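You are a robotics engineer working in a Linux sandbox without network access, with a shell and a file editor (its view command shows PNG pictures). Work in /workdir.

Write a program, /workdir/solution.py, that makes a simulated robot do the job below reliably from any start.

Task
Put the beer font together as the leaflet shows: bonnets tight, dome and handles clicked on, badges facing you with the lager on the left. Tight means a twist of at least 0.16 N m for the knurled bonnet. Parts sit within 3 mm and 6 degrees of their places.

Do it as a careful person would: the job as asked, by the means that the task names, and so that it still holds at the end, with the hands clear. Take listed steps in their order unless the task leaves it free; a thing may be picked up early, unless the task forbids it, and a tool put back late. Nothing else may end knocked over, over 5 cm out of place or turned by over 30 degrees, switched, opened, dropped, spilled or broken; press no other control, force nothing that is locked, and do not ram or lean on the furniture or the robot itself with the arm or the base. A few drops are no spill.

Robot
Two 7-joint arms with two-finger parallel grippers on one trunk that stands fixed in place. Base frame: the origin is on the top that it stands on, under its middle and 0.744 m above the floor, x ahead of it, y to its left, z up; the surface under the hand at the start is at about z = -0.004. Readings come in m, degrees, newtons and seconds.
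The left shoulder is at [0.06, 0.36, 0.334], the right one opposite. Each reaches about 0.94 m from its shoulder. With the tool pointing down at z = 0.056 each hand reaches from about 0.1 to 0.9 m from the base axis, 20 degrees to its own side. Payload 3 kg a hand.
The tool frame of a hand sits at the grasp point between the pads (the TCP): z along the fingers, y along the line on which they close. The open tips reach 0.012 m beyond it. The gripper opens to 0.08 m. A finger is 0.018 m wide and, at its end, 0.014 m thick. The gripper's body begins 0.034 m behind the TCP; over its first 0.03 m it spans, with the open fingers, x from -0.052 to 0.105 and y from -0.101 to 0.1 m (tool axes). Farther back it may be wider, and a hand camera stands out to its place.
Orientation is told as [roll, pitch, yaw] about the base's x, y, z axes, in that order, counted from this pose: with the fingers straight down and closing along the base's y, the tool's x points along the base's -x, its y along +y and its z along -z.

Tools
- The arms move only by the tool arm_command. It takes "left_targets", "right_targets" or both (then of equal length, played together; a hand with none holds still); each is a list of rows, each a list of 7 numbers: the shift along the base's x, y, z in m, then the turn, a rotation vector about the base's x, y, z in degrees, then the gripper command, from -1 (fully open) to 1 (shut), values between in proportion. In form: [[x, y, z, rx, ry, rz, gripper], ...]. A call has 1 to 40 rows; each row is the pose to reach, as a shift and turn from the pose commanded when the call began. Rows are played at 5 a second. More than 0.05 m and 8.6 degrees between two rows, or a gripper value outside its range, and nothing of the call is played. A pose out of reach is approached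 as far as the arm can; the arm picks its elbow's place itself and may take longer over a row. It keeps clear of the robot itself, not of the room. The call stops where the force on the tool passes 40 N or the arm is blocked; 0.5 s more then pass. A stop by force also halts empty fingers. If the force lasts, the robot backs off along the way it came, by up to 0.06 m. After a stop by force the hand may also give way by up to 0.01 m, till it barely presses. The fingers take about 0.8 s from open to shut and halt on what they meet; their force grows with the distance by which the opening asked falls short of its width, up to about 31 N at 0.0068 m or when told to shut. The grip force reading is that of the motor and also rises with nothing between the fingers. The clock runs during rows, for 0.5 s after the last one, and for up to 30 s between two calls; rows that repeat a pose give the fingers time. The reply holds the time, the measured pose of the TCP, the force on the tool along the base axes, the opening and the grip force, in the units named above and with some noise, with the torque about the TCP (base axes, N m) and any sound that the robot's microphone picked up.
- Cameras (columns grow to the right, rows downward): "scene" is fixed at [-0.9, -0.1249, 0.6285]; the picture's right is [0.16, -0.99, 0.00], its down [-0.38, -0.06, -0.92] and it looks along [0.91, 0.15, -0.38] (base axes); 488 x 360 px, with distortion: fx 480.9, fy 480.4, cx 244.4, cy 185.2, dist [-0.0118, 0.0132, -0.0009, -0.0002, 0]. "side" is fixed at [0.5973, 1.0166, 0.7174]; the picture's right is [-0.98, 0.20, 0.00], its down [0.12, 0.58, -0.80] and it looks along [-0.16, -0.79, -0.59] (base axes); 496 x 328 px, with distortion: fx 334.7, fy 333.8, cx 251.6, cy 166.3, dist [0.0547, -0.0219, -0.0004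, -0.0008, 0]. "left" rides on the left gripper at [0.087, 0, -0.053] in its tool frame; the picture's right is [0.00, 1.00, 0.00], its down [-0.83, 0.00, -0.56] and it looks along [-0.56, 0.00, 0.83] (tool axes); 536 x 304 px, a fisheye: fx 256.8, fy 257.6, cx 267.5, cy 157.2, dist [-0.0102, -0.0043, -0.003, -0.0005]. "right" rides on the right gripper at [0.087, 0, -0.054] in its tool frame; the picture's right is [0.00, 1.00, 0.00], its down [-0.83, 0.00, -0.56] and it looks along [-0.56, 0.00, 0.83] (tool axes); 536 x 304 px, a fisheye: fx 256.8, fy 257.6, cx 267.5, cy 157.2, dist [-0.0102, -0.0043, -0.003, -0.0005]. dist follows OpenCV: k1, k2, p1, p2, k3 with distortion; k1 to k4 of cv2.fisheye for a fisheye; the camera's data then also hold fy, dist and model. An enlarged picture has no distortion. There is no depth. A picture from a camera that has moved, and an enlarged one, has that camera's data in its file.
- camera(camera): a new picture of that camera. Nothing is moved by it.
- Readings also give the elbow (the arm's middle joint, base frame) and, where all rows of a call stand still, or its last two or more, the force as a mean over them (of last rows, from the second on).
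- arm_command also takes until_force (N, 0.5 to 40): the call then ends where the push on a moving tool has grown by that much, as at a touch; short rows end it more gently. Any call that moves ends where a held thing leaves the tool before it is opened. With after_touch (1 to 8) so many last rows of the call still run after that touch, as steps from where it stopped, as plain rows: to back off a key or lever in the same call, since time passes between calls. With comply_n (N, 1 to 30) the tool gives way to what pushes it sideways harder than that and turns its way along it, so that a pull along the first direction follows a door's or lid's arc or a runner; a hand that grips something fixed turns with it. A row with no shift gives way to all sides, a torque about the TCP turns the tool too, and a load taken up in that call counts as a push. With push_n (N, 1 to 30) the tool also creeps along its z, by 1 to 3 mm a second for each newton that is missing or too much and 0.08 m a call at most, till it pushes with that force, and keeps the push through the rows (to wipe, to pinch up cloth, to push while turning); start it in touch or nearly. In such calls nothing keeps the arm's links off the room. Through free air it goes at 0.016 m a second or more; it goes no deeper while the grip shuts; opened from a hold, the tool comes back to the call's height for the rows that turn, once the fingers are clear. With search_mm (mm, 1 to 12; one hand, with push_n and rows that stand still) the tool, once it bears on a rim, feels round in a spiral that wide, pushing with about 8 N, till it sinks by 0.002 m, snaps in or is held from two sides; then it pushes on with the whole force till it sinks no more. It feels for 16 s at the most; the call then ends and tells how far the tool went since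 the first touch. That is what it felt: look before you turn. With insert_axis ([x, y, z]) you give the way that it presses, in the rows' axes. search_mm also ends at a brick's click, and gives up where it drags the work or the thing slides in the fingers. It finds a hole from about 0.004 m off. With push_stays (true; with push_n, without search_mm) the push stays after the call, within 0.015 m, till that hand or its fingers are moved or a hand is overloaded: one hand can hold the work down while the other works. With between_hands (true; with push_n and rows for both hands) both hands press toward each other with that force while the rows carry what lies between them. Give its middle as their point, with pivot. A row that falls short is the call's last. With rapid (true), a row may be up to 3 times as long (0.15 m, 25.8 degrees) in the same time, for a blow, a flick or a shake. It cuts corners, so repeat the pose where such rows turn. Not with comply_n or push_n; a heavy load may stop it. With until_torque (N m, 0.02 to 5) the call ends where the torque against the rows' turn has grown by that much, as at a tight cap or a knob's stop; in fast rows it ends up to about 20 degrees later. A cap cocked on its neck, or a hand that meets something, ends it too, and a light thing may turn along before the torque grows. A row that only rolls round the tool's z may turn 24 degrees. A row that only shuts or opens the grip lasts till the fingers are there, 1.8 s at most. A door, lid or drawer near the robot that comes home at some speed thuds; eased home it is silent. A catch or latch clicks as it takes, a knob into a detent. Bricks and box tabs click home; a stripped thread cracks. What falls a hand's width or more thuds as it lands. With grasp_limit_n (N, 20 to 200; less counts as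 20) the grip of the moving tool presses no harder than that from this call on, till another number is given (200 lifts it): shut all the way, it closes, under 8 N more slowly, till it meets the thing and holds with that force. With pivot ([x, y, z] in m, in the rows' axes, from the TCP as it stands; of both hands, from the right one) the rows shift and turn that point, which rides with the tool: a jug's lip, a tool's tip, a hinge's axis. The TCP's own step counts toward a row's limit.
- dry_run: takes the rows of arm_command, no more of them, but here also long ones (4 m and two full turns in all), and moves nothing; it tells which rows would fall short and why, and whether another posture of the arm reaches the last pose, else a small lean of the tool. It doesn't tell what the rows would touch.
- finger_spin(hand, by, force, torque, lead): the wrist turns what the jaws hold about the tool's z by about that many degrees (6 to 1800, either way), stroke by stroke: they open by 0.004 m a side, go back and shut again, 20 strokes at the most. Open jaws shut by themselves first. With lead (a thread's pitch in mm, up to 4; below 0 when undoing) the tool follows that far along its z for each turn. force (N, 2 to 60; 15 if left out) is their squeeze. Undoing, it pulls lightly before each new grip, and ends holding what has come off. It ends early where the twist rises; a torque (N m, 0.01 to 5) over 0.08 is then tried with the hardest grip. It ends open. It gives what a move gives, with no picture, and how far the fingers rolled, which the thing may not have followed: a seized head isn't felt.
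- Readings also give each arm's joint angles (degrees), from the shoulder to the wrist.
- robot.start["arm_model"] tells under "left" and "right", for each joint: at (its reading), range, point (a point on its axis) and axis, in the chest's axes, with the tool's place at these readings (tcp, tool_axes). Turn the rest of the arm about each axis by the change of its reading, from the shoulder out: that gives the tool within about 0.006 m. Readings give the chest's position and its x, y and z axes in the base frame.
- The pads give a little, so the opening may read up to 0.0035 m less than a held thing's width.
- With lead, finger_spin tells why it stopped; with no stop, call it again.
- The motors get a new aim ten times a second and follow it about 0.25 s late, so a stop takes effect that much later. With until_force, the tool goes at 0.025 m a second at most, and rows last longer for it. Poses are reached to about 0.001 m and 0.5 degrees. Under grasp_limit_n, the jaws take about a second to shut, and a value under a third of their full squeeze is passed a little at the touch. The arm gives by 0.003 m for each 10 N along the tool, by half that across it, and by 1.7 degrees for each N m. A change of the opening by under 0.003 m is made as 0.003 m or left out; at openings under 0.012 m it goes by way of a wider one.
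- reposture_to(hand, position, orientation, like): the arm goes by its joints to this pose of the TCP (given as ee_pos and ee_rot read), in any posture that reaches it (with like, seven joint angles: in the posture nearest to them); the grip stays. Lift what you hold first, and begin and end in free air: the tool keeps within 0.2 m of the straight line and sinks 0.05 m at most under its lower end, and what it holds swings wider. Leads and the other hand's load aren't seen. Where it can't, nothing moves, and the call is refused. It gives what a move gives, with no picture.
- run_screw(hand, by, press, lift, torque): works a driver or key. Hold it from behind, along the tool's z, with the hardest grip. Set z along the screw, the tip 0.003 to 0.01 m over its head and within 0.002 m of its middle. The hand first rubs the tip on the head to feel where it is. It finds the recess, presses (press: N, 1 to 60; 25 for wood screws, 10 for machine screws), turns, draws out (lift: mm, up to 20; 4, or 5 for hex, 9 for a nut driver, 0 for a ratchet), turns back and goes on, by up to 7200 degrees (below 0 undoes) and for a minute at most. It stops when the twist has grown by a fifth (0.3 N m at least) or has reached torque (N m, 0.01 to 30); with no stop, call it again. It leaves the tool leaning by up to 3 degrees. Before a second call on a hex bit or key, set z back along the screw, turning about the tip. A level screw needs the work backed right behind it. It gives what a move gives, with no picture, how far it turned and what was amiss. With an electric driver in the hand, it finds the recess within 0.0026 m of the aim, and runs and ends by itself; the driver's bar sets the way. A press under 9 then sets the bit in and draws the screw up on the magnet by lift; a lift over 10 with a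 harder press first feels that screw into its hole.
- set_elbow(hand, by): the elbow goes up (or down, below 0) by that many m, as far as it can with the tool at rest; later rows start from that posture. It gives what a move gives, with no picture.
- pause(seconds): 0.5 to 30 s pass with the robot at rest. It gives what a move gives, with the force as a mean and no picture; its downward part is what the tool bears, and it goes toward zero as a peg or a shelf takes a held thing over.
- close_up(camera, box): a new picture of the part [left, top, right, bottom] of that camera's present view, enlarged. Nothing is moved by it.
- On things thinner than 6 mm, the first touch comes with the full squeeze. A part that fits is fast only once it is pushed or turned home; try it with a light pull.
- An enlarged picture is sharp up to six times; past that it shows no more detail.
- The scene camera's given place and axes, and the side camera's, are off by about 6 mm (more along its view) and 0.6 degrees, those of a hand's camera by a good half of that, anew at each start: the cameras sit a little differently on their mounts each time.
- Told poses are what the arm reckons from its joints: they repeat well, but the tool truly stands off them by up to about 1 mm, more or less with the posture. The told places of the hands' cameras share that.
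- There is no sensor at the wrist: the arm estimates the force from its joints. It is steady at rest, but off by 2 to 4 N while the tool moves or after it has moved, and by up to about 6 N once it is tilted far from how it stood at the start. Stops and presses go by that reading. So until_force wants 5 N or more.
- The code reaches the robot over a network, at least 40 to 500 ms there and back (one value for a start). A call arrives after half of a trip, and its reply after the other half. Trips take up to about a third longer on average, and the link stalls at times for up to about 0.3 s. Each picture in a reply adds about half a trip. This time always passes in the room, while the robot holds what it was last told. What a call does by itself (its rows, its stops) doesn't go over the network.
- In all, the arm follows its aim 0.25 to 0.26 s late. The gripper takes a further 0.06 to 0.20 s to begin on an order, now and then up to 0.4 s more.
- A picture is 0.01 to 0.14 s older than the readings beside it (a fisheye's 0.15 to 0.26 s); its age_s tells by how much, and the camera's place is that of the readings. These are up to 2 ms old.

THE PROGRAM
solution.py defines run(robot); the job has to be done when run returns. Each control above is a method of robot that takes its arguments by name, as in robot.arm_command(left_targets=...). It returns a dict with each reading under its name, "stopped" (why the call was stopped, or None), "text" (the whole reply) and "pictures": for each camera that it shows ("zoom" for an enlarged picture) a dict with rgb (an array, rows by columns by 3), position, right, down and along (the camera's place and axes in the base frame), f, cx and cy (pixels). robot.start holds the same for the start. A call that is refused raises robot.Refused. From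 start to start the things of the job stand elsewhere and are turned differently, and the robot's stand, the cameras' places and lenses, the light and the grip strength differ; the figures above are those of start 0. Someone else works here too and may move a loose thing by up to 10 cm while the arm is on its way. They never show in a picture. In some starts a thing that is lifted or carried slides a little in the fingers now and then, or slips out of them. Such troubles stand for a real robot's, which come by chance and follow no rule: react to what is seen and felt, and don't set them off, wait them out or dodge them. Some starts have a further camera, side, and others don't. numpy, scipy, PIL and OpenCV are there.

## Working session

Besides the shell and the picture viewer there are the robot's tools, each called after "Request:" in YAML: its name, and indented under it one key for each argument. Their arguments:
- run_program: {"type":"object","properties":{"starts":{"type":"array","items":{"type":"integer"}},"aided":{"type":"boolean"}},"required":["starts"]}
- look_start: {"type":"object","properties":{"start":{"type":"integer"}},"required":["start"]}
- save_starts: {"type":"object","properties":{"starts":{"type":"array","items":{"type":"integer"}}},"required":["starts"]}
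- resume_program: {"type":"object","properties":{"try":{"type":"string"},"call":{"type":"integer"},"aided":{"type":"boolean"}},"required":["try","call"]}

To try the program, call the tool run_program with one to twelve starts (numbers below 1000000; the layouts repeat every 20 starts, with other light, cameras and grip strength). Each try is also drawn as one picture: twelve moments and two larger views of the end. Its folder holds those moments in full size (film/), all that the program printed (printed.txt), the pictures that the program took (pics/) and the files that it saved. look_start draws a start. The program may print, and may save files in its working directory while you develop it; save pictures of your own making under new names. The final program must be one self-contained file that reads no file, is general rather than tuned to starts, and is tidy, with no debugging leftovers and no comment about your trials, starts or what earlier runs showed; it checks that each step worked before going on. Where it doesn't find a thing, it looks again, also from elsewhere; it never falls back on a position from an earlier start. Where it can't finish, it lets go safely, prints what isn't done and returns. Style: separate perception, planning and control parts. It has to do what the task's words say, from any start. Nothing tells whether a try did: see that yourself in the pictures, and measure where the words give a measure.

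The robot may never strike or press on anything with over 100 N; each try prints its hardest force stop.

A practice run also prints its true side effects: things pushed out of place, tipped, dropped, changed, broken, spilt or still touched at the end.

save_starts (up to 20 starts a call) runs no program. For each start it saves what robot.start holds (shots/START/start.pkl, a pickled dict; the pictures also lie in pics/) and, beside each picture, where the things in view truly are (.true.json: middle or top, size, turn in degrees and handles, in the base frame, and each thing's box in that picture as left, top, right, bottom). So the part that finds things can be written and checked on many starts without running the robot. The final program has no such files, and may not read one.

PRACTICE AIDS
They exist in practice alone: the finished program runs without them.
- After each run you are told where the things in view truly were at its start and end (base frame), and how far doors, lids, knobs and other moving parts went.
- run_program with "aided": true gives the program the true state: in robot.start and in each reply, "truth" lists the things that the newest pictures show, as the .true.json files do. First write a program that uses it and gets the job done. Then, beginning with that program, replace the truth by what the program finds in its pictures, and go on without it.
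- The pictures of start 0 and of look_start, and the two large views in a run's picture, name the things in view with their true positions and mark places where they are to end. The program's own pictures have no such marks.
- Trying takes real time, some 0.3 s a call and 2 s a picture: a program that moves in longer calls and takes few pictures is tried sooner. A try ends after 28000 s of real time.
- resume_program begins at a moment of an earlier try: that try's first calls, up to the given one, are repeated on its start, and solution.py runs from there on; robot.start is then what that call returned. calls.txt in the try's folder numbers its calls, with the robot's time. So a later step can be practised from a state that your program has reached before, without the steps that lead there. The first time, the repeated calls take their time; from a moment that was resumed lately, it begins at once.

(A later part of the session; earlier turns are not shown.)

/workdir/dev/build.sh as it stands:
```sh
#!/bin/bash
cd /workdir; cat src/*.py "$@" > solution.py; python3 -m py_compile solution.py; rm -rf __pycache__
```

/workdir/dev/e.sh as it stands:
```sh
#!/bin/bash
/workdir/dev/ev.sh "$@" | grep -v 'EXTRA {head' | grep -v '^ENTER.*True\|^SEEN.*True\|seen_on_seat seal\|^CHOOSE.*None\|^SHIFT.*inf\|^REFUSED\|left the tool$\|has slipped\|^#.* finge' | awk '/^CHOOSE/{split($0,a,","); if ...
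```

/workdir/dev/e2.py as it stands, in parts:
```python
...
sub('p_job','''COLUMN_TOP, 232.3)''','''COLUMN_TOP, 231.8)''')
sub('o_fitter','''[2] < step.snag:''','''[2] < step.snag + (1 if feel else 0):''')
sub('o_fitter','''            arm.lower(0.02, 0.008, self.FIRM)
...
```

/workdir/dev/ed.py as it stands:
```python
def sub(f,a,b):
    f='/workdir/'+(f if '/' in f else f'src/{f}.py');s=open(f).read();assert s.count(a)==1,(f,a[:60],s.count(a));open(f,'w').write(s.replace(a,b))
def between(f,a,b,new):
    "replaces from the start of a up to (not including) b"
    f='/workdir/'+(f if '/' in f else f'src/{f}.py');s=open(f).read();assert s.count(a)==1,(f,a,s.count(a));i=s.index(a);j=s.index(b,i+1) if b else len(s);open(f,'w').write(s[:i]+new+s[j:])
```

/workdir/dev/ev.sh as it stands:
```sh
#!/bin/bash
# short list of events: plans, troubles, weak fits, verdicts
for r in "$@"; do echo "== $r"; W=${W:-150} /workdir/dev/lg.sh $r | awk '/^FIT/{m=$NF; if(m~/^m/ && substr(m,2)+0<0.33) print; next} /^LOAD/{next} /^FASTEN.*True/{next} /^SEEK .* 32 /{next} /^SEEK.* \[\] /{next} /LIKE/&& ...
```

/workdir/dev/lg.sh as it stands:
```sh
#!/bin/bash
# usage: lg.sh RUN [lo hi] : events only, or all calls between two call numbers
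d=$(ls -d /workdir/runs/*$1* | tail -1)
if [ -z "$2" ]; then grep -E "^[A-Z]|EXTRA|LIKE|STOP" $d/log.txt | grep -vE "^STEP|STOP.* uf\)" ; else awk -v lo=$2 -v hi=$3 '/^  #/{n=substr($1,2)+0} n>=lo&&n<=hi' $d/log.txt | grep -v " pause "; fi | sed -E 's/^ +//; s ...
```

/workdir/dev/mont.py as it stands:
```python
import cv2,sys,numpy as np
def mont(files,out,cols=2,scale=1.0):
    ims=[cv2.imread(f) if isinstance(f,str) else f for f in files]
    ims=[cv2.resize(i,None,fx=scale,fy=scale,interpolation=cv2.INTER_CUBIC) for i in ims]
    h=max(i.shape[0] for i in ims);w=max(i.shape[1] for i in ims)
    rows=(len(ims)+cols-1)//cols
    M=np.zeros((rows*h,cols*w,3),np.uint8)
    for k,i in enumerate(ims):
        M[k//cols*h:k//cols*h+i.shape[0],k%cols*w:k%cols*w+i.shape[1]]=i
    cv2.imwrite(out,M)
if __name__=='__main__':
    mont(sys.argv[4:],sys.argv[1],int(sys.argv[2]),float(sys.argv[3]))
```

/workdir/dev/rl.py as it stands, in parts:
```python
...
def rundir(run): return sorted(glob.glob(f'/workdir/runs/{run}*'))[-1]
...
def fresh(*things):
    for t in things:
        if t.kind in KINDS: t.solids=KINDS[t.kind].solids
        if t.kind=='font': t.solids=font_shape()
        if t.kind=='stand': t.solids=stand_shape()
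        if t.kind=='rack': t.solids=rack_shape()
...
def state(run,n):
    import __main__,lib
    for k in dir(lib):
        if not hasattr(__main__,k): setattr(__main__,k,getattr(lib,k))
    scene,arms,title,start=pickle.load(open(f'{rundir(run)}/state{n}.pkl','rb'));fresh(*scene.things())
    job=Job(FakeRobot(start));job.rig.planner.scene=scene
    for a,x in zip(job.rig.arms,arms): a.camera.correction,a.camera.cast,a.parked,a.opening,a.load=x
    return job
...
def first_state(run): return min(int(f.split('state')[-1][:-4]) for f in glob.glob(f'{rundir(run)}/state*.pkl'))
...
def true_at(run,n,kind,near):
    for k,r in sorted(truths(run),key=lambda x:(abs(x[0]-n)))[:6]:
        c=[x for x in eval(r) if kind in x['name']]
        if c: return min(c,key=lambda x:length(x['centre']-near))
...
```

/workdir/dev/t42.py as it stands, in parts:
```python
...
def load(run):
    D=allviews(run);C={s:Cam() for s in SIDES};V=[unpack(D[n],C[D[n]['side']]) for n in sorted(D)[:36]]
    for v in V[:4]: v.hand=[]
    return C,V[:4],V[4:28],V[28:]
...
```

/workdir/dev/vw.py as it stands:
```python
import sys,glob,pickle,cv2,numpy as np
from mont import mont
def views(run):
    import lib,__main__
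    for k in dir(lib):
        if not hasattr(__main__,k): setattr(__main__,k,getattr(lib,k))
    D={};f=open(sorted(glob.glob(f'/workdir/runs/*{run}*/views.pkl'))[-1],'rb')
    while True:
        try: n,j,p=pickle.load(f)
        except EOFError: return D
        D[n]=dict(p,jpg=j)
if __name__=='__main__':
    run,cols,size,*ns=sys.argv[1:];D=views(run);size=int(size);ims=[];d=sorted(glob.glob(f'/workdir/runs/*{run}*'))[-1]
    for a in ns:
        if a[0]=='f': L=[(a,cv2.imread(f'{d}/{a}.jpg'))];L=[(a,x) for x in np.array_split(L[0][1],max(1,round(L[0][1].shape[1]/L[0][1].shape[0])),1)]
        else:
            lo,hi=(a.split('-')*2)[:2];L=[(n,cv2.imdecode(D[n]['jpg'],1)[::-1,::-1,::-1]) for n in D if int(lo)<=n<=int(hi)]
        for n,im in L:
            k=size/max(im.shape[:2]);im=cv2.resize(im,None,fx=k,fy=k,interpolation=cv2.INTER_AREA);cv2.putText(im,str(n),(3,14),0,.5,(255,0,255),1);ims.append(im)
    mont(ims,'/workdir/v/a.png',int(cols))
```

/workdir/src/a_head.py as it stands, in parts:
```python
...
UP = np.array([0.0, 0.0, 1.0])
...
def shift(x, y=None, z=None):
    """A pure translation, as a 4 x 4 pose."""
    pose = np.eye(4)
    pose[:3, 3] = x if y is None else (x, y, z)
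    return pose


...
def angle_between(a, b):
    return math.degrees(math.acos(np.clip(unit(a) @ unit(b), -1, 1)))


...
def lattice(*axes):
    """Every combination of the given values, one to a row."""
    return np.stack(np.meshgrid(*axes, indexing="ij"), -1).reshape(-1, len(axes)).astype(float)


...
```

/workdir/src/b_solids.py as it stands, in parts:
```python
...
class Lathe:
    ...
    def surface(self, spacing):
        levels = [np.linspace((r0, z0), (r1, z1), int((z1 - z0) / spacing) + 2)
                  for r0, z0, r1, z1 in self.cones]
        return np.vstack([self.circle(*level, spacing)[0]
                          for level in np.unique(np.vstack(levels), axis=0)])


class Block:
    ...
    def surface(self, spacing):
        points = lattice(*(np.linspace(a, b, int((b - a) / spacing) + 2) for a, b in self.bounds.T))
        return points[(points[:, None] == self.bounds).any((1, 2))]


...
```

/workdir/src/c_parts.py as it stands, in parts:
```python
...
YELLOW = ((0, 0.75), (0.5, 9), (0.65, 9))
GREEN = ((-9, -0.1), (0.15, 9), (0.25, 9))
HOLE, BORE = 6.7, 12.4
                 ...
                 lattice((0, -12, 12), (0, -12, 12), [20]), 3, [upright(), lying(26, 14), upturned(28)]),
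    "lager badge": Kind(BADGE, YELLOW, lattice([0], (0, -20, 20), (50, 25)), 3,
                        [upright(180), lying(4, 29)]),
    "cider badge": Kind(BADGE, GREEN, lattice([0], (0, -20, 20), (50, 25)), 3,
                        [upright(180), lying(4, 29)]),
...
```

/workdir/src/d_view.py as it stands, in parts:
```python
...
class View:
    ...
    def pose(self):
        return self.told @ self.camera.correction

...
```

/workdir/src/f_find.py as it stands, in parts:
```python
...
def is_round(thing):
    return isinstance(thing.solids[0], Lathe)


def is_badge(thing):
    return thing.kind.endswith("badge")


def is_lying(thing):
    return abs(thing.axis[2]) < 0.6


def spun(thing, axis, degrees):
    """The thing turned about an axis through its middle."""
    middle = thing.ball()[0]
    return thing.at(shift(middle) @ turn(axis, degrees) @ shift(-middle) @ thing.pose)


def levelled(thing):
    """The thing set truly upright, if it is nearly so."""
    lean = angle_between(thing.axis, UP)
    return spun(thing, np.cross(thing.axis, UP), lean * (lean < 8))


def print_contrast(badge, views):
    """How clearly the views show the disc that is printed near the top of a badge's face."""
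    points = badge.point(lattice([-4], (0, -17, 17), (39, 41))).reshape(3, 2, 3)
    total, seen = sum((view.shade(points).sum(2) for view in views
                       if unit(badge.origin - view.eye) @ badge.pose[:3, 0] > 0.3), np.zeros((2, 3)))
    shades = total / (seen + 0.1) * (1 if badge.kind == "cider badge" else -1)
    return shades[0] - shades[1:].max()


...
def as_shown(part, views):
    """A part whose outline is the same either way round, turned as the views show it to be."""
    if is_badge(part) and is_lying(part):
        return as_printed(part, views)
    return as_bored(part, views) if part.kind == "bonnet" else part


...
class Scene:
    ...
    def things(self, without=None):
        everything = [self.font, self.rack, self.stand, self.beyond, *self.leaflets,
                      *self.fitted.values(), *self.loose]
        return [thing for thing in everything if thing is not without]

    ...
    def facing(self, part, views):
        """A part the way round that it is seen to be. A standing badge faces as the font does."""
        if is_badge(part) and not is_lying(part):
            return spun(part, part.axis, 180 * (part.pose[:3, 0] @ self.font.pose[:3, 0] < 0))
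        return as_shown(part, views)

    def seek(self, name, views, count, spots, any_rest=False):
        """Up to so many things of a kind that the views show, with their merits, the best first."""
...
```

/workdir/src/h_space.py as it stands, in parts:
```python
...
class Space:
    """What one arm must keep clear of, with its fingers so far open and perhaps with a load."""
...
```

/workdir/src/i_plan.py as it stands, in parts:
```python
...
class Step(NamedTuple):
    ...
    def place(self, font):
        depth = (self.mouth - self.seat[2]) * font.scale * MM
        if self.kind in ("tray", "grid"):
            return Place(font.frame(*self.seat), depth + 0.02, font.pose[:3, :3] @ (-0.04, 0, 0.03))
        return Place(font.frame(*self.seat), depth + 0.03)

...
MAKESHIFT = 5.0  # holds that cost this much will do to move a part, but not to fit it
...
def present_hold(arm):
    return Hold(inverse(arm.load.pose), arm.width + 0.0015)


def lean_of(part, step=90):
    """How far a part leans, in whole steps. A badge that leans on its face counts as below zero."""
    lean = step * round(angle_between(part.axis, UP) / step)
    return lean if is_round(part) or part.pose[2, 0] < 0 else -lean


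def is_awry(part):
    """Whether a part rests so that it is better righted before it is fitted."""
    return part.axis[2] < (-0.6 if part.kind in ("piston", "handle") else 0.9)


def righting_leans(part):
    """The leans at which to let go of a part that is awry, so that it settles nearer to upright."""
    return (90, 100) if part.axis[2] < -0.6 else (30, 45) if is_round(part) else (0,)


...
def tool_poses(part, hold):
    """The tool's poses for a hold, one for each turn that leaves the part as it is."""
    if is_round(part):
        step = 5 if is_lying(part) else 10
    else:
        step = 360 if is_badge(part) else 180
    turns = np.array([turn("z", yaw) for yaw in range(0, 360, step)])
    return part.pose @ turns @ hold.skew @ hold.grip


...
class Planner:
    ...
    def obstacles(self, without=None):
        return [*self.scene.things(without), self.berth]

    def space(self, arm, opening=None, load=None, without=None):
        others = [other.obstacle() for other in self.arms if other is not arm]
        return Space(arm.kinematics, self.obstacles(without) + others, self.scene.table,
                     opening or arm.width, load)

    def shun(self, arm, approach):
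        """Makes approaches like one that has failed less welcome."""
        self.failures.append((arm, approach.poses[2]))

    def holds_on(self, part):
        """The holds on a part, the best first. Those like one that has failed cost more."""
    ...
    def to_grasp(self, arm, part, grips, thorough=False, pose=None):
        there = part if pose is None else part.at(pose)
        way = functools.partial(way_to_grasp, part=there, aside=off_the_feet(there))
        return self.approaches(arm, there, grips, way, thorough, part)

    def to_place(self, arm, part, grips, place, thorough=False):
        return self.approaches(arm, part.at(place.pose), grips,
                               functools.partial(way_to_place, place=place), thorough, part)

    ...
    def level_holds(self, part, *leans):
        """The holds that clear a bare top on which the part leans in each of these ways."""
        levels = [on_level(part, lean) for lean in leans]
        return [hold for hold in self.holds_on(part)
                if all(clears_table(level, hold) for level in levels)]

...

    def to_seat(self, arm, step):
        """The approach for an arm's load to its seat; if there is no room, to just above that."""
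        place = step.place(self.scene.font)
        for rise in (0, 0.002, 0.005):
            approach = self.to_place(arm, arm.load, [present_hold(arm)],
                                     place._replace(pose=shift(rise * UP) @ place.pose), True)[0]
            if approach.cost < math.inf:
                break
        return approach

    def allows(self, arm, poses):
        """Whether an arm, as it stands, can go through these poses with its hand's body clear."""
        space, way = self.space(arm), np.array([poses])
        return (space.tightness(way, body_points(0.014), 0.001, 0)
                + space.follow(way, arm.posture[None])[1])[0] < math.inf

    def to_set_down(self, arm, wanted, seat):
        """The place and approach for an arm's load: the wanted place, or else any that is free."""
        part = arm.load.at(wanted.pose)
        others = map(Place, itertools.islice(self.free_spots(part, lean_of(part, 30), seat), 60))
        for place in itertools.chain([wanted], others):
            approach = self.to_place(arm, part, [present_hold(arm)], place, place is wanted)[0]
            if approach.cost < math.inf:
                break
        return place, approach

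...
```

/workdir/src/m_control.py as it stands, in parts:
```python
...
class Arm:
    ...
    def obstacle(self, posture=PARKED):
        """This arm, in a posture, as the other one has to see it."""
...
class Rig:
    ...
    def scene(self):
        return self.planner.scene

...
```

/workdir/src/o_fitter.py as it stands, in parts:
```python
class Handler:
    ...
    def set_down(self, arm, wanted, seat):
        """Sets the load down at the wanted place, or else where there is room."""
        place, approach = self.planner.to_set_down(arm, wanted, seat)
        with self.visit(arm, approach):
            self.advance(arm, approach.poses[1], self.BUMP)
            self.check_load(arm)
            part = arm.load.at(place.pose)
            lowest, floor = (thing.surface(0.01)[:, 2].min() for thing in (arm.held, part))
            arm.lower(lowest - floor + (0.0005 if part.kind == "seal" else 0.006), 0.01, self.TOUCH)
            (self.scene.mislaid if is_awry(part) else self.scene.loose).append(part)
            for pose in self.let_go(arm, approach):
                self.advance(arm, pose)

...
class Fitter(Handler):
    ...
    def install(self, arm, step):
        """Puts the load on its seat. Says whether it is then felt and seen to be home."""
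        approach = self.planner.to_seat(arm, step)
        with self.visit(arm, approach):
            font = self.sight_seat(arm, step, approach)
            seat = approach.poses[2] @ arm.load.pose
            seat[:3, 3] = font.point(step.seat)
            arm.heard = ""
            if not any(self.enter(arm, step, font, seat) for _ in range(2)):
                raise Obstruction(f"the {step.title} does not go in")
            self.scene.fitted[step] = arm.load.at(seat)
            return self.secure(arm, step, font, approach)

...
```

```bash
cd /workdir/dev; cat > t56.py <<'E'
from rl import *
import sys
run=sys.argv[1];job=state(run,first_state(run));P=job.rig.planner
for n in sys.argv[2:]:
    P.scene,step=pickle.load(open(f'{rundir(run)}/scene{n}.pkl','rb'));fresh(*P.scene.things())
    for part in [p for p in P.scene.loose if p.kind==step.kind]:
        print(n,part.pose[:3].round(2).tolist(),'table',P.scene.table,'low',part.surface(.003)[:,2].min(),lean_of(part),true_at(run,int(n),part.kind,part.origin))
        seat=step.place(P.scene.font)
        grips=[h for h in P.holds_on(part) if h.cost<MAKESHIFT]
        lv=[h for h in P.level_holds(part,lean_of(part)) if h.cost<MAKESHIFT]
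        for arm in P.arms:
            g=P.to_grasp(arm,part,lv,True);s=P.to_place(arm,part,lv,seat,True)
            print(arm.side,[(round(angle_between(h.grip[:3,2],-UP)*np.sign(h.grip[2,0])),round(float(a.cost),1),round(float(b.cost),1)) for h,a,b in zip(lv,g,s)])
E
python t56.py 036_start26 352 389 396; cat ../src/h_space.py | sed -n 1,150p
```

```text
352 [[0.09, -0.0, -1.0, 0.43], [-0.0, -1.0, 0.0, -0.09], [-1.0, 0.0, -0.09, 0.0]] table -0.004814078234816344 low -0.004947850089388124 90 {'name': 'yellow lager badge', 'centre': [0.4, -0.091, 0.0], 'size': [0.055, 0.008, 0.062], 'yaw': 90.0, 'tilt': 90, 'foot_top_z': [-0.004, 0.005]}
left [(-90, 6.7, inf), (90, 6.0, inf), (-105, 0.3, inf), (-75, 8.9, inf), (75, 7.6, inf), (105, 0.3, inf), (-120, 0.5, inf), (-60, 9.5, 4.6), (60, inf, 2.4), (120, 0.2, inf), (-45, inf, 4.1), (135, 4.4, inf)]
right [(-90, 3.8, inf), (90, 3.8, inf), (-105, 0.1, inf), (-75, 2.6, inf), (75, 6.5, inf), (105, 0.1, inf), (-120, 0.4, inf), (-60, 2.9, inf), (60, inf, inf), (120, 0.1, inf), (-45, inf, 2.8), (135, 4.1, inf)]
389 [[-0.05, 0.5, 0.87, 0.4], [-0.08, 0.86, -0.5, -0.07], [-1.0, -0.1, -0.0, 0.0]] table -0.004814078234816344 low -0.006213222630714242 90 {'name': 'yellow lager badge', 'centre': [0.43, -0.089, 0.0], 'size': [0.055, 0.008, 0.062], 'yaw': -120.0, 'tilt': 90, 'foot_top_z': [-0.004, 0.005]}
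left [(-90, inf, inf), (90, inf, inf), (-105, inf, inf), (-75, inf, inf), (75, inf, inf), (105, inf, inf), (-120, inf, inf), (-60, inf, 3.9), (60, inf, 2.2), (120, inf, inf), (-45, inf, 4.1), (135, inf, inf)]
right [(-90, inf, inf), (90, inf, inf), (-105, inf, inf), (-75, inf, inf), (75, inf, inf), (105, inf, inf), (-120, inf, inf), (-60, inf, inf), (60, inf, inf), (120, inf, inf), (-45, inf, 2.8), (135, inf, inf)]
396 [[-0.01, 0.5, 0.87, 0.4], [-0.02, 0.87, -0.5, -0.07], [-1.0, -0.02, 0.01, -0.0]] table -0.004814078234816344 low -0.0065225330461244685 90 {'name': 'yellow lager badge', 'centre': [0.43, -0.089, 0.0], 'size': [0.055, 0.008, 0.062], 'yaw': -120.0, 'tilt': 90, 'foot_top_z': [-0.004, 0.005]}
left [(-90, inf, inf), (90, inf, inf), (-105, inf, inf), (-75, inf, inf), (75, inf, inf), (105, inf, inf), (-120, inf, inf), (-60, inf, 4.7), (60, inf, 2.4), (120, inf, inf), (-45, inf, 4.2), (135, inf, inf)]
right [(-90, inf, inf), (90, inf, inf), (-105, inf, inf), (-75, inf, inf), (75, inf, inf), (105, inf, inf), (-120, inf, inf), (-60, inf, inf), (60, inf, inf), (120, inf, inf), (-45, inf, 2.8), (135, inf, inf)]

class Balls:
    """An obstacle made of balls."""

    def __init__(self, middles, radii):
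        self.middles, self.radii = middles, radii

    def corners(self):
        return np.vstack([self.middles - self.radii[:, None], self.middles + self.radii[:, None]])

    def distance(self, points):
        return (cdist(points, self.middles) - self.radii).min(1)


def finger_points(opening, spacing):
    return Thing("fingers", finger_shape(opening), np.eye(4)).surface(spacing)


def body_points(spacing):
    return Thing("hand", HAND_BODY, np.eye(4)).surface(spacing)


class Space:
    """What one arm must keep clear of, with its fingers so far open and perhaps with a load."""

    AMPLE = 0.04
    FROM_ITSELF = 0.012

    def __init__(self, kinematics, obstacles, table, opening, load=None):
        self.kinematics, self.table = kinematics, table
        self.obstacles = [(o, o.corners().min(0), o.corners().max(0)) for o in obstacles]
        self.pieces = [np.vstack([finger_points(opening, 0.015), body_points(0.03)]),
                       *([load.surface(0.03)] if load else [])]
        self.hand = np.vstack(self.pieces)

    def gap(self, points, radii=0.0, table=True):
        """The least gap of each row of balls to the obstacles and the table, up to AMPLE."""
        radii = np.broadcast_to(radii, points.shape[1])
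        gaps = np.minimum((points[..., 2] - radii).min(1) - self.table, self.AMPLE)
        if not table:
            gaps[gaps > 0.001] = self.AMPLE
        reach = radii.max() + self.AMPLE
        lows, highs = points.min(1) - reach, points.max(1) + reach
        for obstacle, low, high in self.obstacles:
            rows = np.flatnonzero(((lows < high) & (highs > low)).all(1))
            near = points[rows]
            row, column = np.nonzero(((near > low - reach) & (near < high + reach)).all(2))
            if len(row):
                depth = obstacle.distance(near[row, column]) - radii[column]
                np.minimum.at(gaps, rows[row], depth)
        return gaps

    def tool_gap(self, poses):
        return self.gap(carried(poses, self.hand))

    def tightness(self, ways, points, least, weight, table=True):
        """Grows as points of the tool come near obstacles on each way; inf under the least gap."""
        gaps = np.full(len(ways), self.AMPLE)
        for poses in ways.swapaxes(0, 1):
            rows = np.flatnonzero(gaps > least)
            gaps[rows] = np.minimum(gaps[rows], self.gap(carried(poses[rows], points), 0, table))
        return np.where(gaps > least, weight / np.maximum(gaps, least) - weight / self.AMPLE, np.inf)

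    def arm_gap(self, postures):
        kinematics = self.kinematics
        frames = kinematics.frames(postures)
        balls, radii, link = kinematics.balls(frames), kinematics.radii, kinematics.ball_link
        gaps = self.gap(balls[:, link >= 2], radii[link >= 2] + 0.004)
        outer = np.concatenate([balls[:, link >= 4], carried(frames[:, -1], self.hand)], 1)
        room = np.concatenate([radii[link >= 4], np.zeros(len(self.hand))]) + self.FROM_ITSELF
        for index in np.flatnonzero(link < 2):
            apart = length(outer - balls[:, index, None]) - room - radii[index]
            gaps = np.minimum(gaps, apart.min(1))
        return gaps

    def all_gaps(self, postures):
        """The gaps of the arm, the hand and any load, in a row each."""
        tools = self.kinematics.tool(postures)
        return np.array([self.arm_gap(postures),
                         *(self.gap(carried(tools, piece)) for piece in self.pieces)])

    def reach(self, ways, thorough=False):
        """The best first posture for each way of tool poses, and its cost (inf if there is none).

        Postures are sought from the usual ones and, to be thorough, from wild guesses as well.
        """
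        best, costs = np.zeros((len(ways), 7)), np.full(len(ways), np.inf)
        for leans, good_enough in [((0,), 0), ((35, -35, 75, -75), 0.3), (None, 1.2)][:2 + thorough]:
            rows = np.flatnonzero(costs > good_enough)
            if not len(rows):
                break
            angles = leans or CHANCE.uniform(-140, 140, np.clip(4000 // len(rows), 8, 80))
            seeds = np.vstack([self.kinematics.seeds(ways[rows, 0], lean) for lean in angles])
            if leans is None:
                seeds += CHANCE.normal(0, (15, 40, 15, 15, 70, 30, 70), seeds.shape)
            rows = np.tile(rows, len(angles))
            for row, posture, cost in zip(rows, *self.follow(ways[rows], seeds)):
                if cost < costs[row]:
                    best[row], costs[row] = posture, cost
        return best, costs

    def follow(self, ways, seeds):
        """For each way, the first posture near its seed and the worst awkwardness from there on."""
        postures, costs = np.array([seeds] * ways.shape[1]), np.zeros(len(ways))
        for index, poses in enumerate(ways.swapaxes(0, 1)):
            rows = np.flatnonzero(np.isfinite(costs))
            before = postures[max(index - 1, 0), rows]
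            found, good = self.kinematics.solve(poses[rows], before, 10 if index else 30)
            if index:
                good &= np.abs(found - before).max(1) < 28
            postures[index, rows], costs[rows[~good]] = found, np.inf
            if good.any():
                costs[rows[good]] = np.maximum(costs[rows[good]], self.awkwardness(found[good]))
        return postures[0], costs

    def awkwardness(self, postures):
        """Grows near obstacles and the joints' ends, and with an odd elbow or a straight wrist."""
        gap = self.arm_gap(postures)
        elbow = self.kinematics.frames(postures)[:, 3, 2, 3]
        cost = (1.5 * (1 - gap / self.AMPLE) ** 2
                + np.clip(1 - self.kinematics.slack(postures) / 12, 0, 1) ** 2
                + 3 * np.maximum(0.55 - elbow, 0) + (postures[:, 2] / 150) ** 2
                + np.clip((postures[:, 0] - 110) / 35, 0, 2) ** 2
                + np.clip((57 - postures[:, 3]) / 30, 0, 2) ** 2
                + np.clip((postures[:, 3] - 140) / 35, 0, 1) ** 2
                + np.clip((20 - postures[:, 5]) / 35, 0, 2) ** 2)
        return np.where(gap > 0, cost, np.inf)

    def least_gaps(self, postures):
        """The gaps to keep close by these postures: a little less than they have, if that is little."""
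        gaps = self.all_gaps(postures)
        return np.minimum(gaps - np.clip(np.abs(gaps) / 2, 0.0005, 0.002), 0.008)

    def passable(self, start, goal, clear):
        """Whether the joints can move straight between two postures, through clear ones only."""
        postures = np.linspace(start, goal, int(length((goal - start) * JOINT_LEVERS) / 0.8) + 3)
        track = self.kinematics.tool(postures)[:, :3, 3]
        return (track[:, 2].min() > track[[0, -1], 2].min() - 0.035
                and length(track - np.linspace(track[0], track[-1], len(track))).max() < 0.16
                and clear(postures[1::6]).all() and clear(postures).all())

    def route(self, start, goal, avoid=()):
        """Postures that lead from start to goal in straight moves of the joints, or None.

        The gaps that it keeps grow from either end.
        """
        kinematics = self.kinematics
        ends = np.array([start, goal])
        end_points, end_gaps = kinematics.tool(ends)[:, :3, 3], self.least_gaps(ends)[:, None]
```

```bash
cd /workdir; W=150 dev/lg.sh 036_start33 232 345 | grep -v 'repos\|^#.* [lr] [0-9]*x' | cut -c1-170;  W=190 dev/lg.sh 036_start33 322 334; grep -n cider runs/036_start33/truth.txt | awk -F'cider' '{split($1,a,"[: ]"); print a[2], substr($2,1,125)}' | sed "s/'size[^]]*\]//; s/'foot.*//; s/}.*//" | uniq -f1 | awk '$1>225 && $1<345' | awk 'NR%3==1' | head -20
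```

```text
FIT17 inspect cider badge [0.04 -0.24 -1.99] [-0.12 0.13 -0.24] s1.000 g0.15>0.84 m0.88
FIT18 check_load cider badge [-0.61 -0.12 0.94] [0.01 -0.96 0.21] s1.001 g0.53>0.68 m0.78
LOAD T[1.1 0.5 1.5] tilt 99/101
FIT19 check_load cider badge [0.03 0.67 0.1] [-0.04 0.15 -0.06] s0.999 g0.49>0.71 m0.77
LOAD T[0.3 0.3 1.6] tilt 89/90
SEEK cider badge 8 [(0.74,[549.0,60.0,-6.0],0.0)] 3s
CHOOSE @271 cider badge ('left','tilt',-60,2.5,1.07,0.059) 2s
FIT20 inspect cider badge [-0.23 -0.42 0.45] [0.23 0.34 0.16] s1.000 g0.56>0.81 m0.84
FIT21 check_load cider badge [0.42 0.16 0.31] [-0.4 -0.37 -0.38] s0.999 g0.65>0.92 m0.94
LOAD T[-0.2 -0.4 0.6] tilt 90/90
FIT22 font_near font [-0.37 0.19 -0.34] [0. -0.02 -0.] s1.000 g0.39>0.38 
FIT23 check_load cider badge [0.09 -0.48 -0.18] [-0.17 -0.44 -0.16] s0.999 g0.56>0.86 m0.84
LOAD T[1. 0.2 -0.3] tilt 180/0
ENTER cider badge True [0.18 0.79 0.14] T[0.4 -0.1 -0.2] tilt 179/0
FASTEN cider badge True
FIT24 seen_on_seat cider badge [-0.43 0.39 -0.08] [0.29 0.13 0.02] s1.000 g0.57>0.74 m0.74
SEEN cider badge (True,([-0.08,-0.32,0.42]),'T[0.7 -0.1 -0.4] tilt 180/0')
READ False
SETBACK the cider badge is the wrong way round
SHIFT cider badge 15.155344869086067 ('right',(7.25),([0.56,0.1 ,-0.01]))
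CHOOSE @305 cider badge ('right','tilt',-105,7.25,1.07,0.065) 6s
FIT25 inspect cider badge [-1.8 0.67 1.94] [-0.13 0.21 0.22] s1.000 g0.32>0.77 m0.78
FIT26 check_load cider badge [-0.06 0.18 -1.26] [-0.44 -0.28 -0.04] s1.000 g0.20>0.73 m0.66
LOAD T[-0. -0. 2.] tilt 180/180
SETBACK the right arm has no room
FIT27 check_load cider badge [0.01 -0.02 0.01] [-0.03 0.02 -0.03] s1.000 g0.73>0.73 m0.66
LOAD T[-0.1 -0.1 2.] tilt 180/180
FIT28 check_load cider badge [0.08 0.53 0.19] [-0.04 -0.07 0.02] s0.998 g0.55>0.82 m0.76
LOAD T[-0.9 0.7 2.5] tilt 179/180
SEEK cider badge 8 [] 0s
FIT26 check_load cider badge [-0.06 0.18 -1.26] [-0.44 -0.28 -0.04] s1.000 g0.20>0.73 m0.66
LOAD T[-0. -0. 2.] tilt 180/180
SETBACK the right arm has no room
FIT27 check_load cider badge [0.01 -0.02 0.01] [-0.03 0.02 -0.03] s1.000 g0.73>0.73 m0.66
LOAD T[-0.1 -0.1 2.] tilt 180/180
#325 repos r [378.3,86.3,320.0] F [3.2,0.2,1.1] w 50.2 41.9 [65,-3,3,139,-100,60,-44]  
#326 r 6x[-4.1,30.4,-40.1] uf=12 [373.9,117.7,279.7] F [2.3,-3.0,0.6] w 50.2 42.1  
FIT28 check_load cider badge [0.08 0.53 0.19] [-0.04 -0.07 0.02] s0.998 g0.55>0.82 m0.76
LOAD T[-0.9 0.7 2.5] tilt 179/180
#329 r 18x[0.0,0.0,-35.7] uf=7 [373.8,117.1,250.1] F [2.7,0.4,1.8] w 50.2 42.1  STOP row 18 (right uf) 
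#330 r 3x[0.0,0.0,0.0] [374.0,116.0,250.1] F [2.3,-4.4,2.2] w 60.0 0.0  
#331 r 4x[-33.4,-5.1,8.8] [340.7,112.1,259.1] F [2.9,-2.1,1.6] w 60.2 0.1  
#332 r 4x[0.0,0.0,40.0] [340.2,111.7,298.8] F [2.8,-0.9,2.7] w 60.2 0.0  
#333 repos r [308.7,72.0,232.0] F [0.8,0.9,-0.9] w 60.2 0.1 [57,-1,3,135,0,45,0]  
246  badge', 'centre': [0.481, -0.198, 0.0], , 'yaw': 116.0, 'tilt': 99, 
249  badge', 'centre': [0.47, -0.205, 0.073], , 'yaw': 116.0, 'tilt': 99, 
253  badge', 'centre': [0.55, 0.06, 0.025], , 'yaw': 1.0, 'tilt': 89, 
281  badge', 'centre': [0.549, 0.059, -0.006], , 'yaw': 1.0, 'tilt': 90, 
284  badge', 'centre': [0.547, 0.079, 0.063], , 'yaw': 1.0, 'tilt': 90, 
293  badge', 'centre': [0.384, 0.119, 0.242], , 'yaw': 96.0, 'tilt': 180, 
296  badge', 'centre': [0.384, 0.118, 0.227], , 'yaw': 96.0, 'tilt': 180, 
322  badge', 'centre': [0.346, 0.113, 0.272], , 'yaw': 96.0, 'tilt': 180, 
329  badge', 'centre': [0.384, 0.119, 0.227], , 'yaw': 96.0, 'tilt': 180, 
340  badge', 'centre': [0.384, 0.118, 0.227], , 'yaw': 96.0, 'tilt': 180, 
```

```bash
cd /workdir; for r in 34 35; do dev/e.sh 036_start$r | cut -c1-110; done
```

```text
== 036_start34
SHIFT dome 7.28 (right,3.75,[0.49,-0.06,-0.])
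CHOOSE @66 dome (right,tilt,-20,3.75,1.73,0.064)
DROP dome [176. 252. 94.]
SEEK dome 8 [(0.81,[186,249,12],1.0)]
DROP lager badge [274. -114. 130.]
SEEK lager badge 8 [(0.19,[281,-129,27],1.0)]
SEEK lager badge 24 [(0.64,[238,-173,7],0.03)]
SHIFT cider badge 1.84 (left,(0.0),[0.16,-0.09,-0.])
 lager badge is out of reach
SEEK lager badge 8 [(0.41,[339,-99,9],-0.05)]
SHIFT handle 9.31 (left,(2.6),[0.47,-0.09,0.01])
SHIFT handle 7.16 (left,(2.0),[0.46,0.06,0.01])
 lager badge is out of reach
SEEK lager badge 8 [(0.49,[237,-173,8],0.04)]
SHIFT lager badge 24.11 (left,(2.5),[0.35,0.52,0.])
CHOOSE @321 lager badge (left,tilt,-60,2.5,15.38,0.054)
#348 l 3x[0,0,0] push_n=10 search_mm=4 insert_axis=[0,0,-1] [362.8,149.6,254.2] F [-1.5,-1.1,-1.6] w 48.9 31.5
READ True
DROP cider badge [265. -52. 286.]
SEEK cider badge 24 [(0.63,[206,166,13],-0.02)]
SHIFT cider badge 13.02 (right,(2.0),[0.13,-0.09,0.])
 right arm has no room
SEEK cider badge 8 [(0.8,[207,166,15],0.08)]
SHIFT cider badge 13.56 (right,(2.0),[0.13,-0.09,0.])
CHOOSE @475 cider badge (left,tilt,-75,2.25,7.04,0.064)
 cider badge lies otherwise than it seemed
SHIFT cider badge 13.16 (right,(2.0),[0.13,-0.09,0.])
 right arm has no room
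SEEK cider badge 8 [(0.77,[207,167,15],0.01)]
SHIFT cider badge 13.11 (right,(2.0),[0.13,-0.09,0.])
 right arm has no room
SEEK cider badge 8 [(0.82,[208,167,15],-0.01)]
SHIFT cider badge 13.04 (right,(2.0),[0.13,-0.09,0.])
 right arm has no room
SEEK cider badge 8 [(0.83,[208,168,15],-0.02)]
SHIFT cider badge 12.96 (right,(2.0),[0.13,-0.09,0.])
 right arm has no room
SEEK cider badge 8 [(0.82,[209,168,15],0.0)]
SHIFT cider badge 14.95 (right,(2.0),[0.13,-0.09,0.])
 cider badge lies otherwise than it seemed
SHIFT cider badge 13.23 (right,(2.0),[0.13,-0.09,0.])
 right arm has no room
== 036_start35
DROP dome [237. 263. 89.]
SEEK dome 8 [(0.83,[232,254,5],1.0)]
#133 r 3x[0,0,0] push_n=10 search_mm=4 insert_axis=[0,0,-1] [412,-19.4,228.4] F [0.3,0.9,1.7] w 47.7 29.4  STO
DROP lager badge [375. -245. 122.]
SEEK lager badge 8 [(0.25,[388,-245,30],1.0)]
SEEK lager badge 24 [(0.38,[388,-245,28],1.0)]
READ True
DROP cider badge [415. -79. 317.]
SEEK cider badge 8 [(0.51,[435,-124,-1],-0.01)]
SHIFT cider badge 15.23 (right,(2.25),[0.52,-0.03,-0.])
CHOOSE @292 cider badge (right,tilt,75,2.25,5.51,0.057)
 cider badge lies otherwise than it seemed
SHIFT piston 3.81 (right,1.8,[0.25,0.18,-0.01])
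SHIFT cider badge 21.75 (right,(7.25),[0.4,0.15,-0.])
CHOOSE @327 cider badge (right,tilt,75,7.25,7.18,0.063)
SEEK cider badge 8 [(0.63,[400,184,-3],-0.0)]
SHIFT cider badge 17.40 (left,7.5,[0.39,0.34,-0.])
CHOOSE @367 cider badge (left,tilt,90,7.5,1.96,0.068)
SEEK cider badge 8 [(0.23,[411,380,21],1.0)]
SEEK cider badge 24 [(0.59,[400,360,-4],-0.02)]
 cider badge is out of reach
SEEK cider badge 8 [(0.17,[395,360,-2],-0.01)]
SEEK cider badge 24 [(0.42,[400,360,-4],-0.03)]
 cider badge is out of reach
SEEK cider badge 8 [(0.22,[412,380,21],1.0)]
SEEK cider badge 24 [(0.33,[400,360,-5],-0.02)]
 cider badge is out of reach
SEEK cider badge 8 [(0.27,[399,360,-4],0.01)]
SEEK cider badge 24 [(0.25,[400,360,-5],-0.02)]
SEEK cider badge 8 [(0.22,[400,361,-3],0.01)]
READ True
```

```bash
cd /workdir; grep 'inspect cider' runs/036_start35/log.txt | cut -c1-30 | tr '\n' ' '; grep 'inspect cider' runs/036_start34/log.txt | cut -c1-6 | tr '\n' ' '; cd dev; python vw.py 036_start35 4 300 $(grep 'inspect cider' ../runs/036_start35/log.txt | cut -d' ' -f1 | sed 's/FIT/f/' | tail -4)
```

```text
FIT15 inspect cider badge tool FIT17 inspect cider badge tool FIT21 inspect cider badge tool FIT24 inspect cider badge tool FIT27 inspect cider badge tool FIT10  FIT24  FIT26  FIT30  FIT31  FIT35  FIT39  FIT43  FIT47  FIT48  
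```

View /workdir/v/a.png

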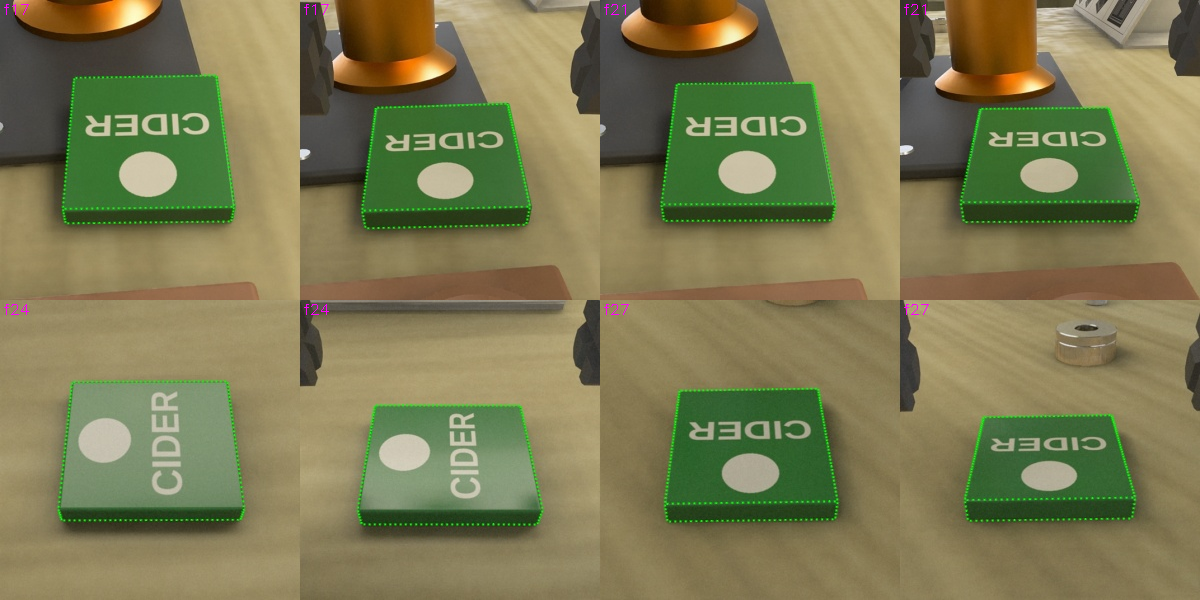

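```bash
cd /workdir/dev; python - <<'E'
from ed import *
sub('c_parts','GREEN = ((-9, -0.1), (0.15, 9), (0.25, 9))','GREEN = ((-9, -0.1), (0.04, 9), (0.25, 9))')
sub('c_parts','YELLOW, lattice([0], (0, -20, 20), (50, 25))','YELLOW, lattice([0], (0, -20, 20), (32, 50))')
sub('c_parts','GREEN, lattice([0], (0, -20, 20), (50, 25))','GREEN, lattice([0], (0, -20, 20), (32, 50))')
between('f_find','def levelled(thing):','def print_contrast','''def levelled(thing):
    """The thing set truly upright, or a badge truly flat, if it is nearly so."""
    axis = thing.pose[:3, 0] * thing.pose[2, 0] if is_badge(thing) and is_lying(thing) else thing.axis
    lean = angle_between(axis, UP)
    return spun(thing, np.cross(axis, UP), lean * (lean < 8))


''')
sub('f_find','''        return as_shown(part, views)

    def seek''','''        return as_shown(levelled(part) if is_badge(part) else part, views)

    def seek''')
sub('h_space','gaps[gaps > 0.001] = self.AMPLE','gaps[gaps > 0.0005] = self.AMPLE')
between('i_plan','    def space(self, arm, opening=None','    def shun','''    def space(self, arm, load=None, without=None):
        """The room for an arm. The table lies no higher than a part that is left out of it."""
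        others = [other.obstacle() for other in self.arms if other is not arm]
        lowest = without.surface(0.005)[:, 2].min() if without in self.scene.things() else math.inf
        table = np.clip(lowest, self.scene.table - 0.003, self.scene.table)
        return Space(arm.kinematics, self.obstacles(without) + others, table, arm.width, load)

''')
between('i_plan','    def to_seat(self, arm, step):','    def allows','''    def to_release(self, arm, place, thorough=True):
        """The approach for an arm's load to a place; if there is no room, to just above that."""
        for rise in (0, 0.002, 0.005):
            approach = self.to_place(arm, arm.load, [present_hold(arm)],
                                     place._replace(pose=shift(rise * UP) @ place.pose), thorough)[0]
            if approach.cost < math.inf:
                break
        return approach

''')
sub('i_plan','approach = self.to_place(arm, part, [present_hold(arm)], place, place is wanted)[0]','approach = self.to_release(arm, place, place is wanted)')
sub('o_fitter','self.planner.to_seat(arm, step)','self.planner.to_release(arm, step.place(self.scene.font))')
sub('o_fitter','(self.scene.mislaid if is_awry(part) else self.scene.loose).append(part)','''rolls = is_round(part) and is_awry(part)
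            (self.scene.mislaid if rolls else self.scene.loose).append(part)''')
sub('i_plan','''    return (90, 100) if part.axis[2] < -0.6 else (30, 45) if is_round(part) else (0,)''','''    if is_round(part):
        return (90, 100) if part.axis[2] < -0.6 else (30, 45)
    return (90, -90) if part.axis[2] < -0.6 else (0,)''')
E
grep -n "\.space(" ../src/*.py; python t56.py 036_start26 389 396
```

```text
../src/i_plan.py:289:        space = self.space(arm, without=without)
../src/i_plan.py:458:        space = self.space(plan.arm, without=seen)
../src/i_plan.py:479:        space, way = self.space(arm), np.array([poses])
../src/i_plan.py:505:        space, poses = self.space(arm), np.array(poses)
../src/i_plan.py:517:        postures, costs = self.space(arm).reach(np.array(poses)[:, None])
../src/m_control.py:245:        arm.travel(self.planner.space(arm, load=arm.load), posture)
389 [[-0.05, 0.5, 0.87, 0.4], [-0.08, 0.86, -0.5, -0.07], [-1.0, -0.1, -0.0, 0.0]] table -0.004814078234816344 low -0.006213222630714242 90 {'name': 'yellow lager badge', 'centre': [0.43, -0.089, 0.0], 'size': [0.055, 0.008, 0.062], 'yaw': -120.0, 'tilt': 90, 'foot_top_z': [-0.004, 0.005]}
left [(-90, inf, inf), (90, inf, inf), (-105, inf, inf), (-75, inf, inf), (75, inf, inf), (105, inf, inf), (-120, inf, inf), (-60, inf, 4.0), (60, inf, 2.2), (120, inf, inf), (-45, inf, 4.1), (135, inf, inf)]
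right [(-90, inf, inf), (90, inf, inf), (-105, inf, inf), (-75, inf, inf), (75, inf, inf), (105, inf, inf), (-120, inf, inf), (-60, inf, inf), (60, inf, inf), (120, inf, inf), (-45, inf, 2.8), (135, inf, inf)]
396 [[-0.01, 0.5, 0.87, 0.4], [-0.02, 0.87, -0.5, -0.07], [-1.0, -0.02, 0.01, -0.0]] table -0.004814078234816344 low -0.0065225330461244685 90 {'name': 'yellow lager badge', 'centre': [0.43, -0.089, 0.0], 'size': [0.055, 0.008, 0.062], 'yaw': -120.0, 'tilt': 90, 'foot_top_z': [-0.004, 0.005]}
left [(-90, 0.2, inf), (90, 1.4, inf), (-105, 1.1, inf), (-75, 4.4, inf), (75, inf, inf), (105, 1.5, inf), (-120, 4.1, inf), (-60, inf, 4.6), (60, inf, 2.2), (120, 1.9, inf), (-45, inf, 4.1), (135, inf, inf)]
right [(-90, 0.1, inf), (90, 1.3, inf), (-105, 0.5, inf), (-75, 4.2, inf), (75, inf, inf), (105, 0.2, inf), (-120, 3.4, inf), (-60, inf, inf), (60, inf, inf), (120, 0.8, inf), (-45, inf, 2.8), (135, inf, inf)]
```

```bash
cd /workdir; dev/build.sh dev/dbg.py
```

```text
(no output)
```

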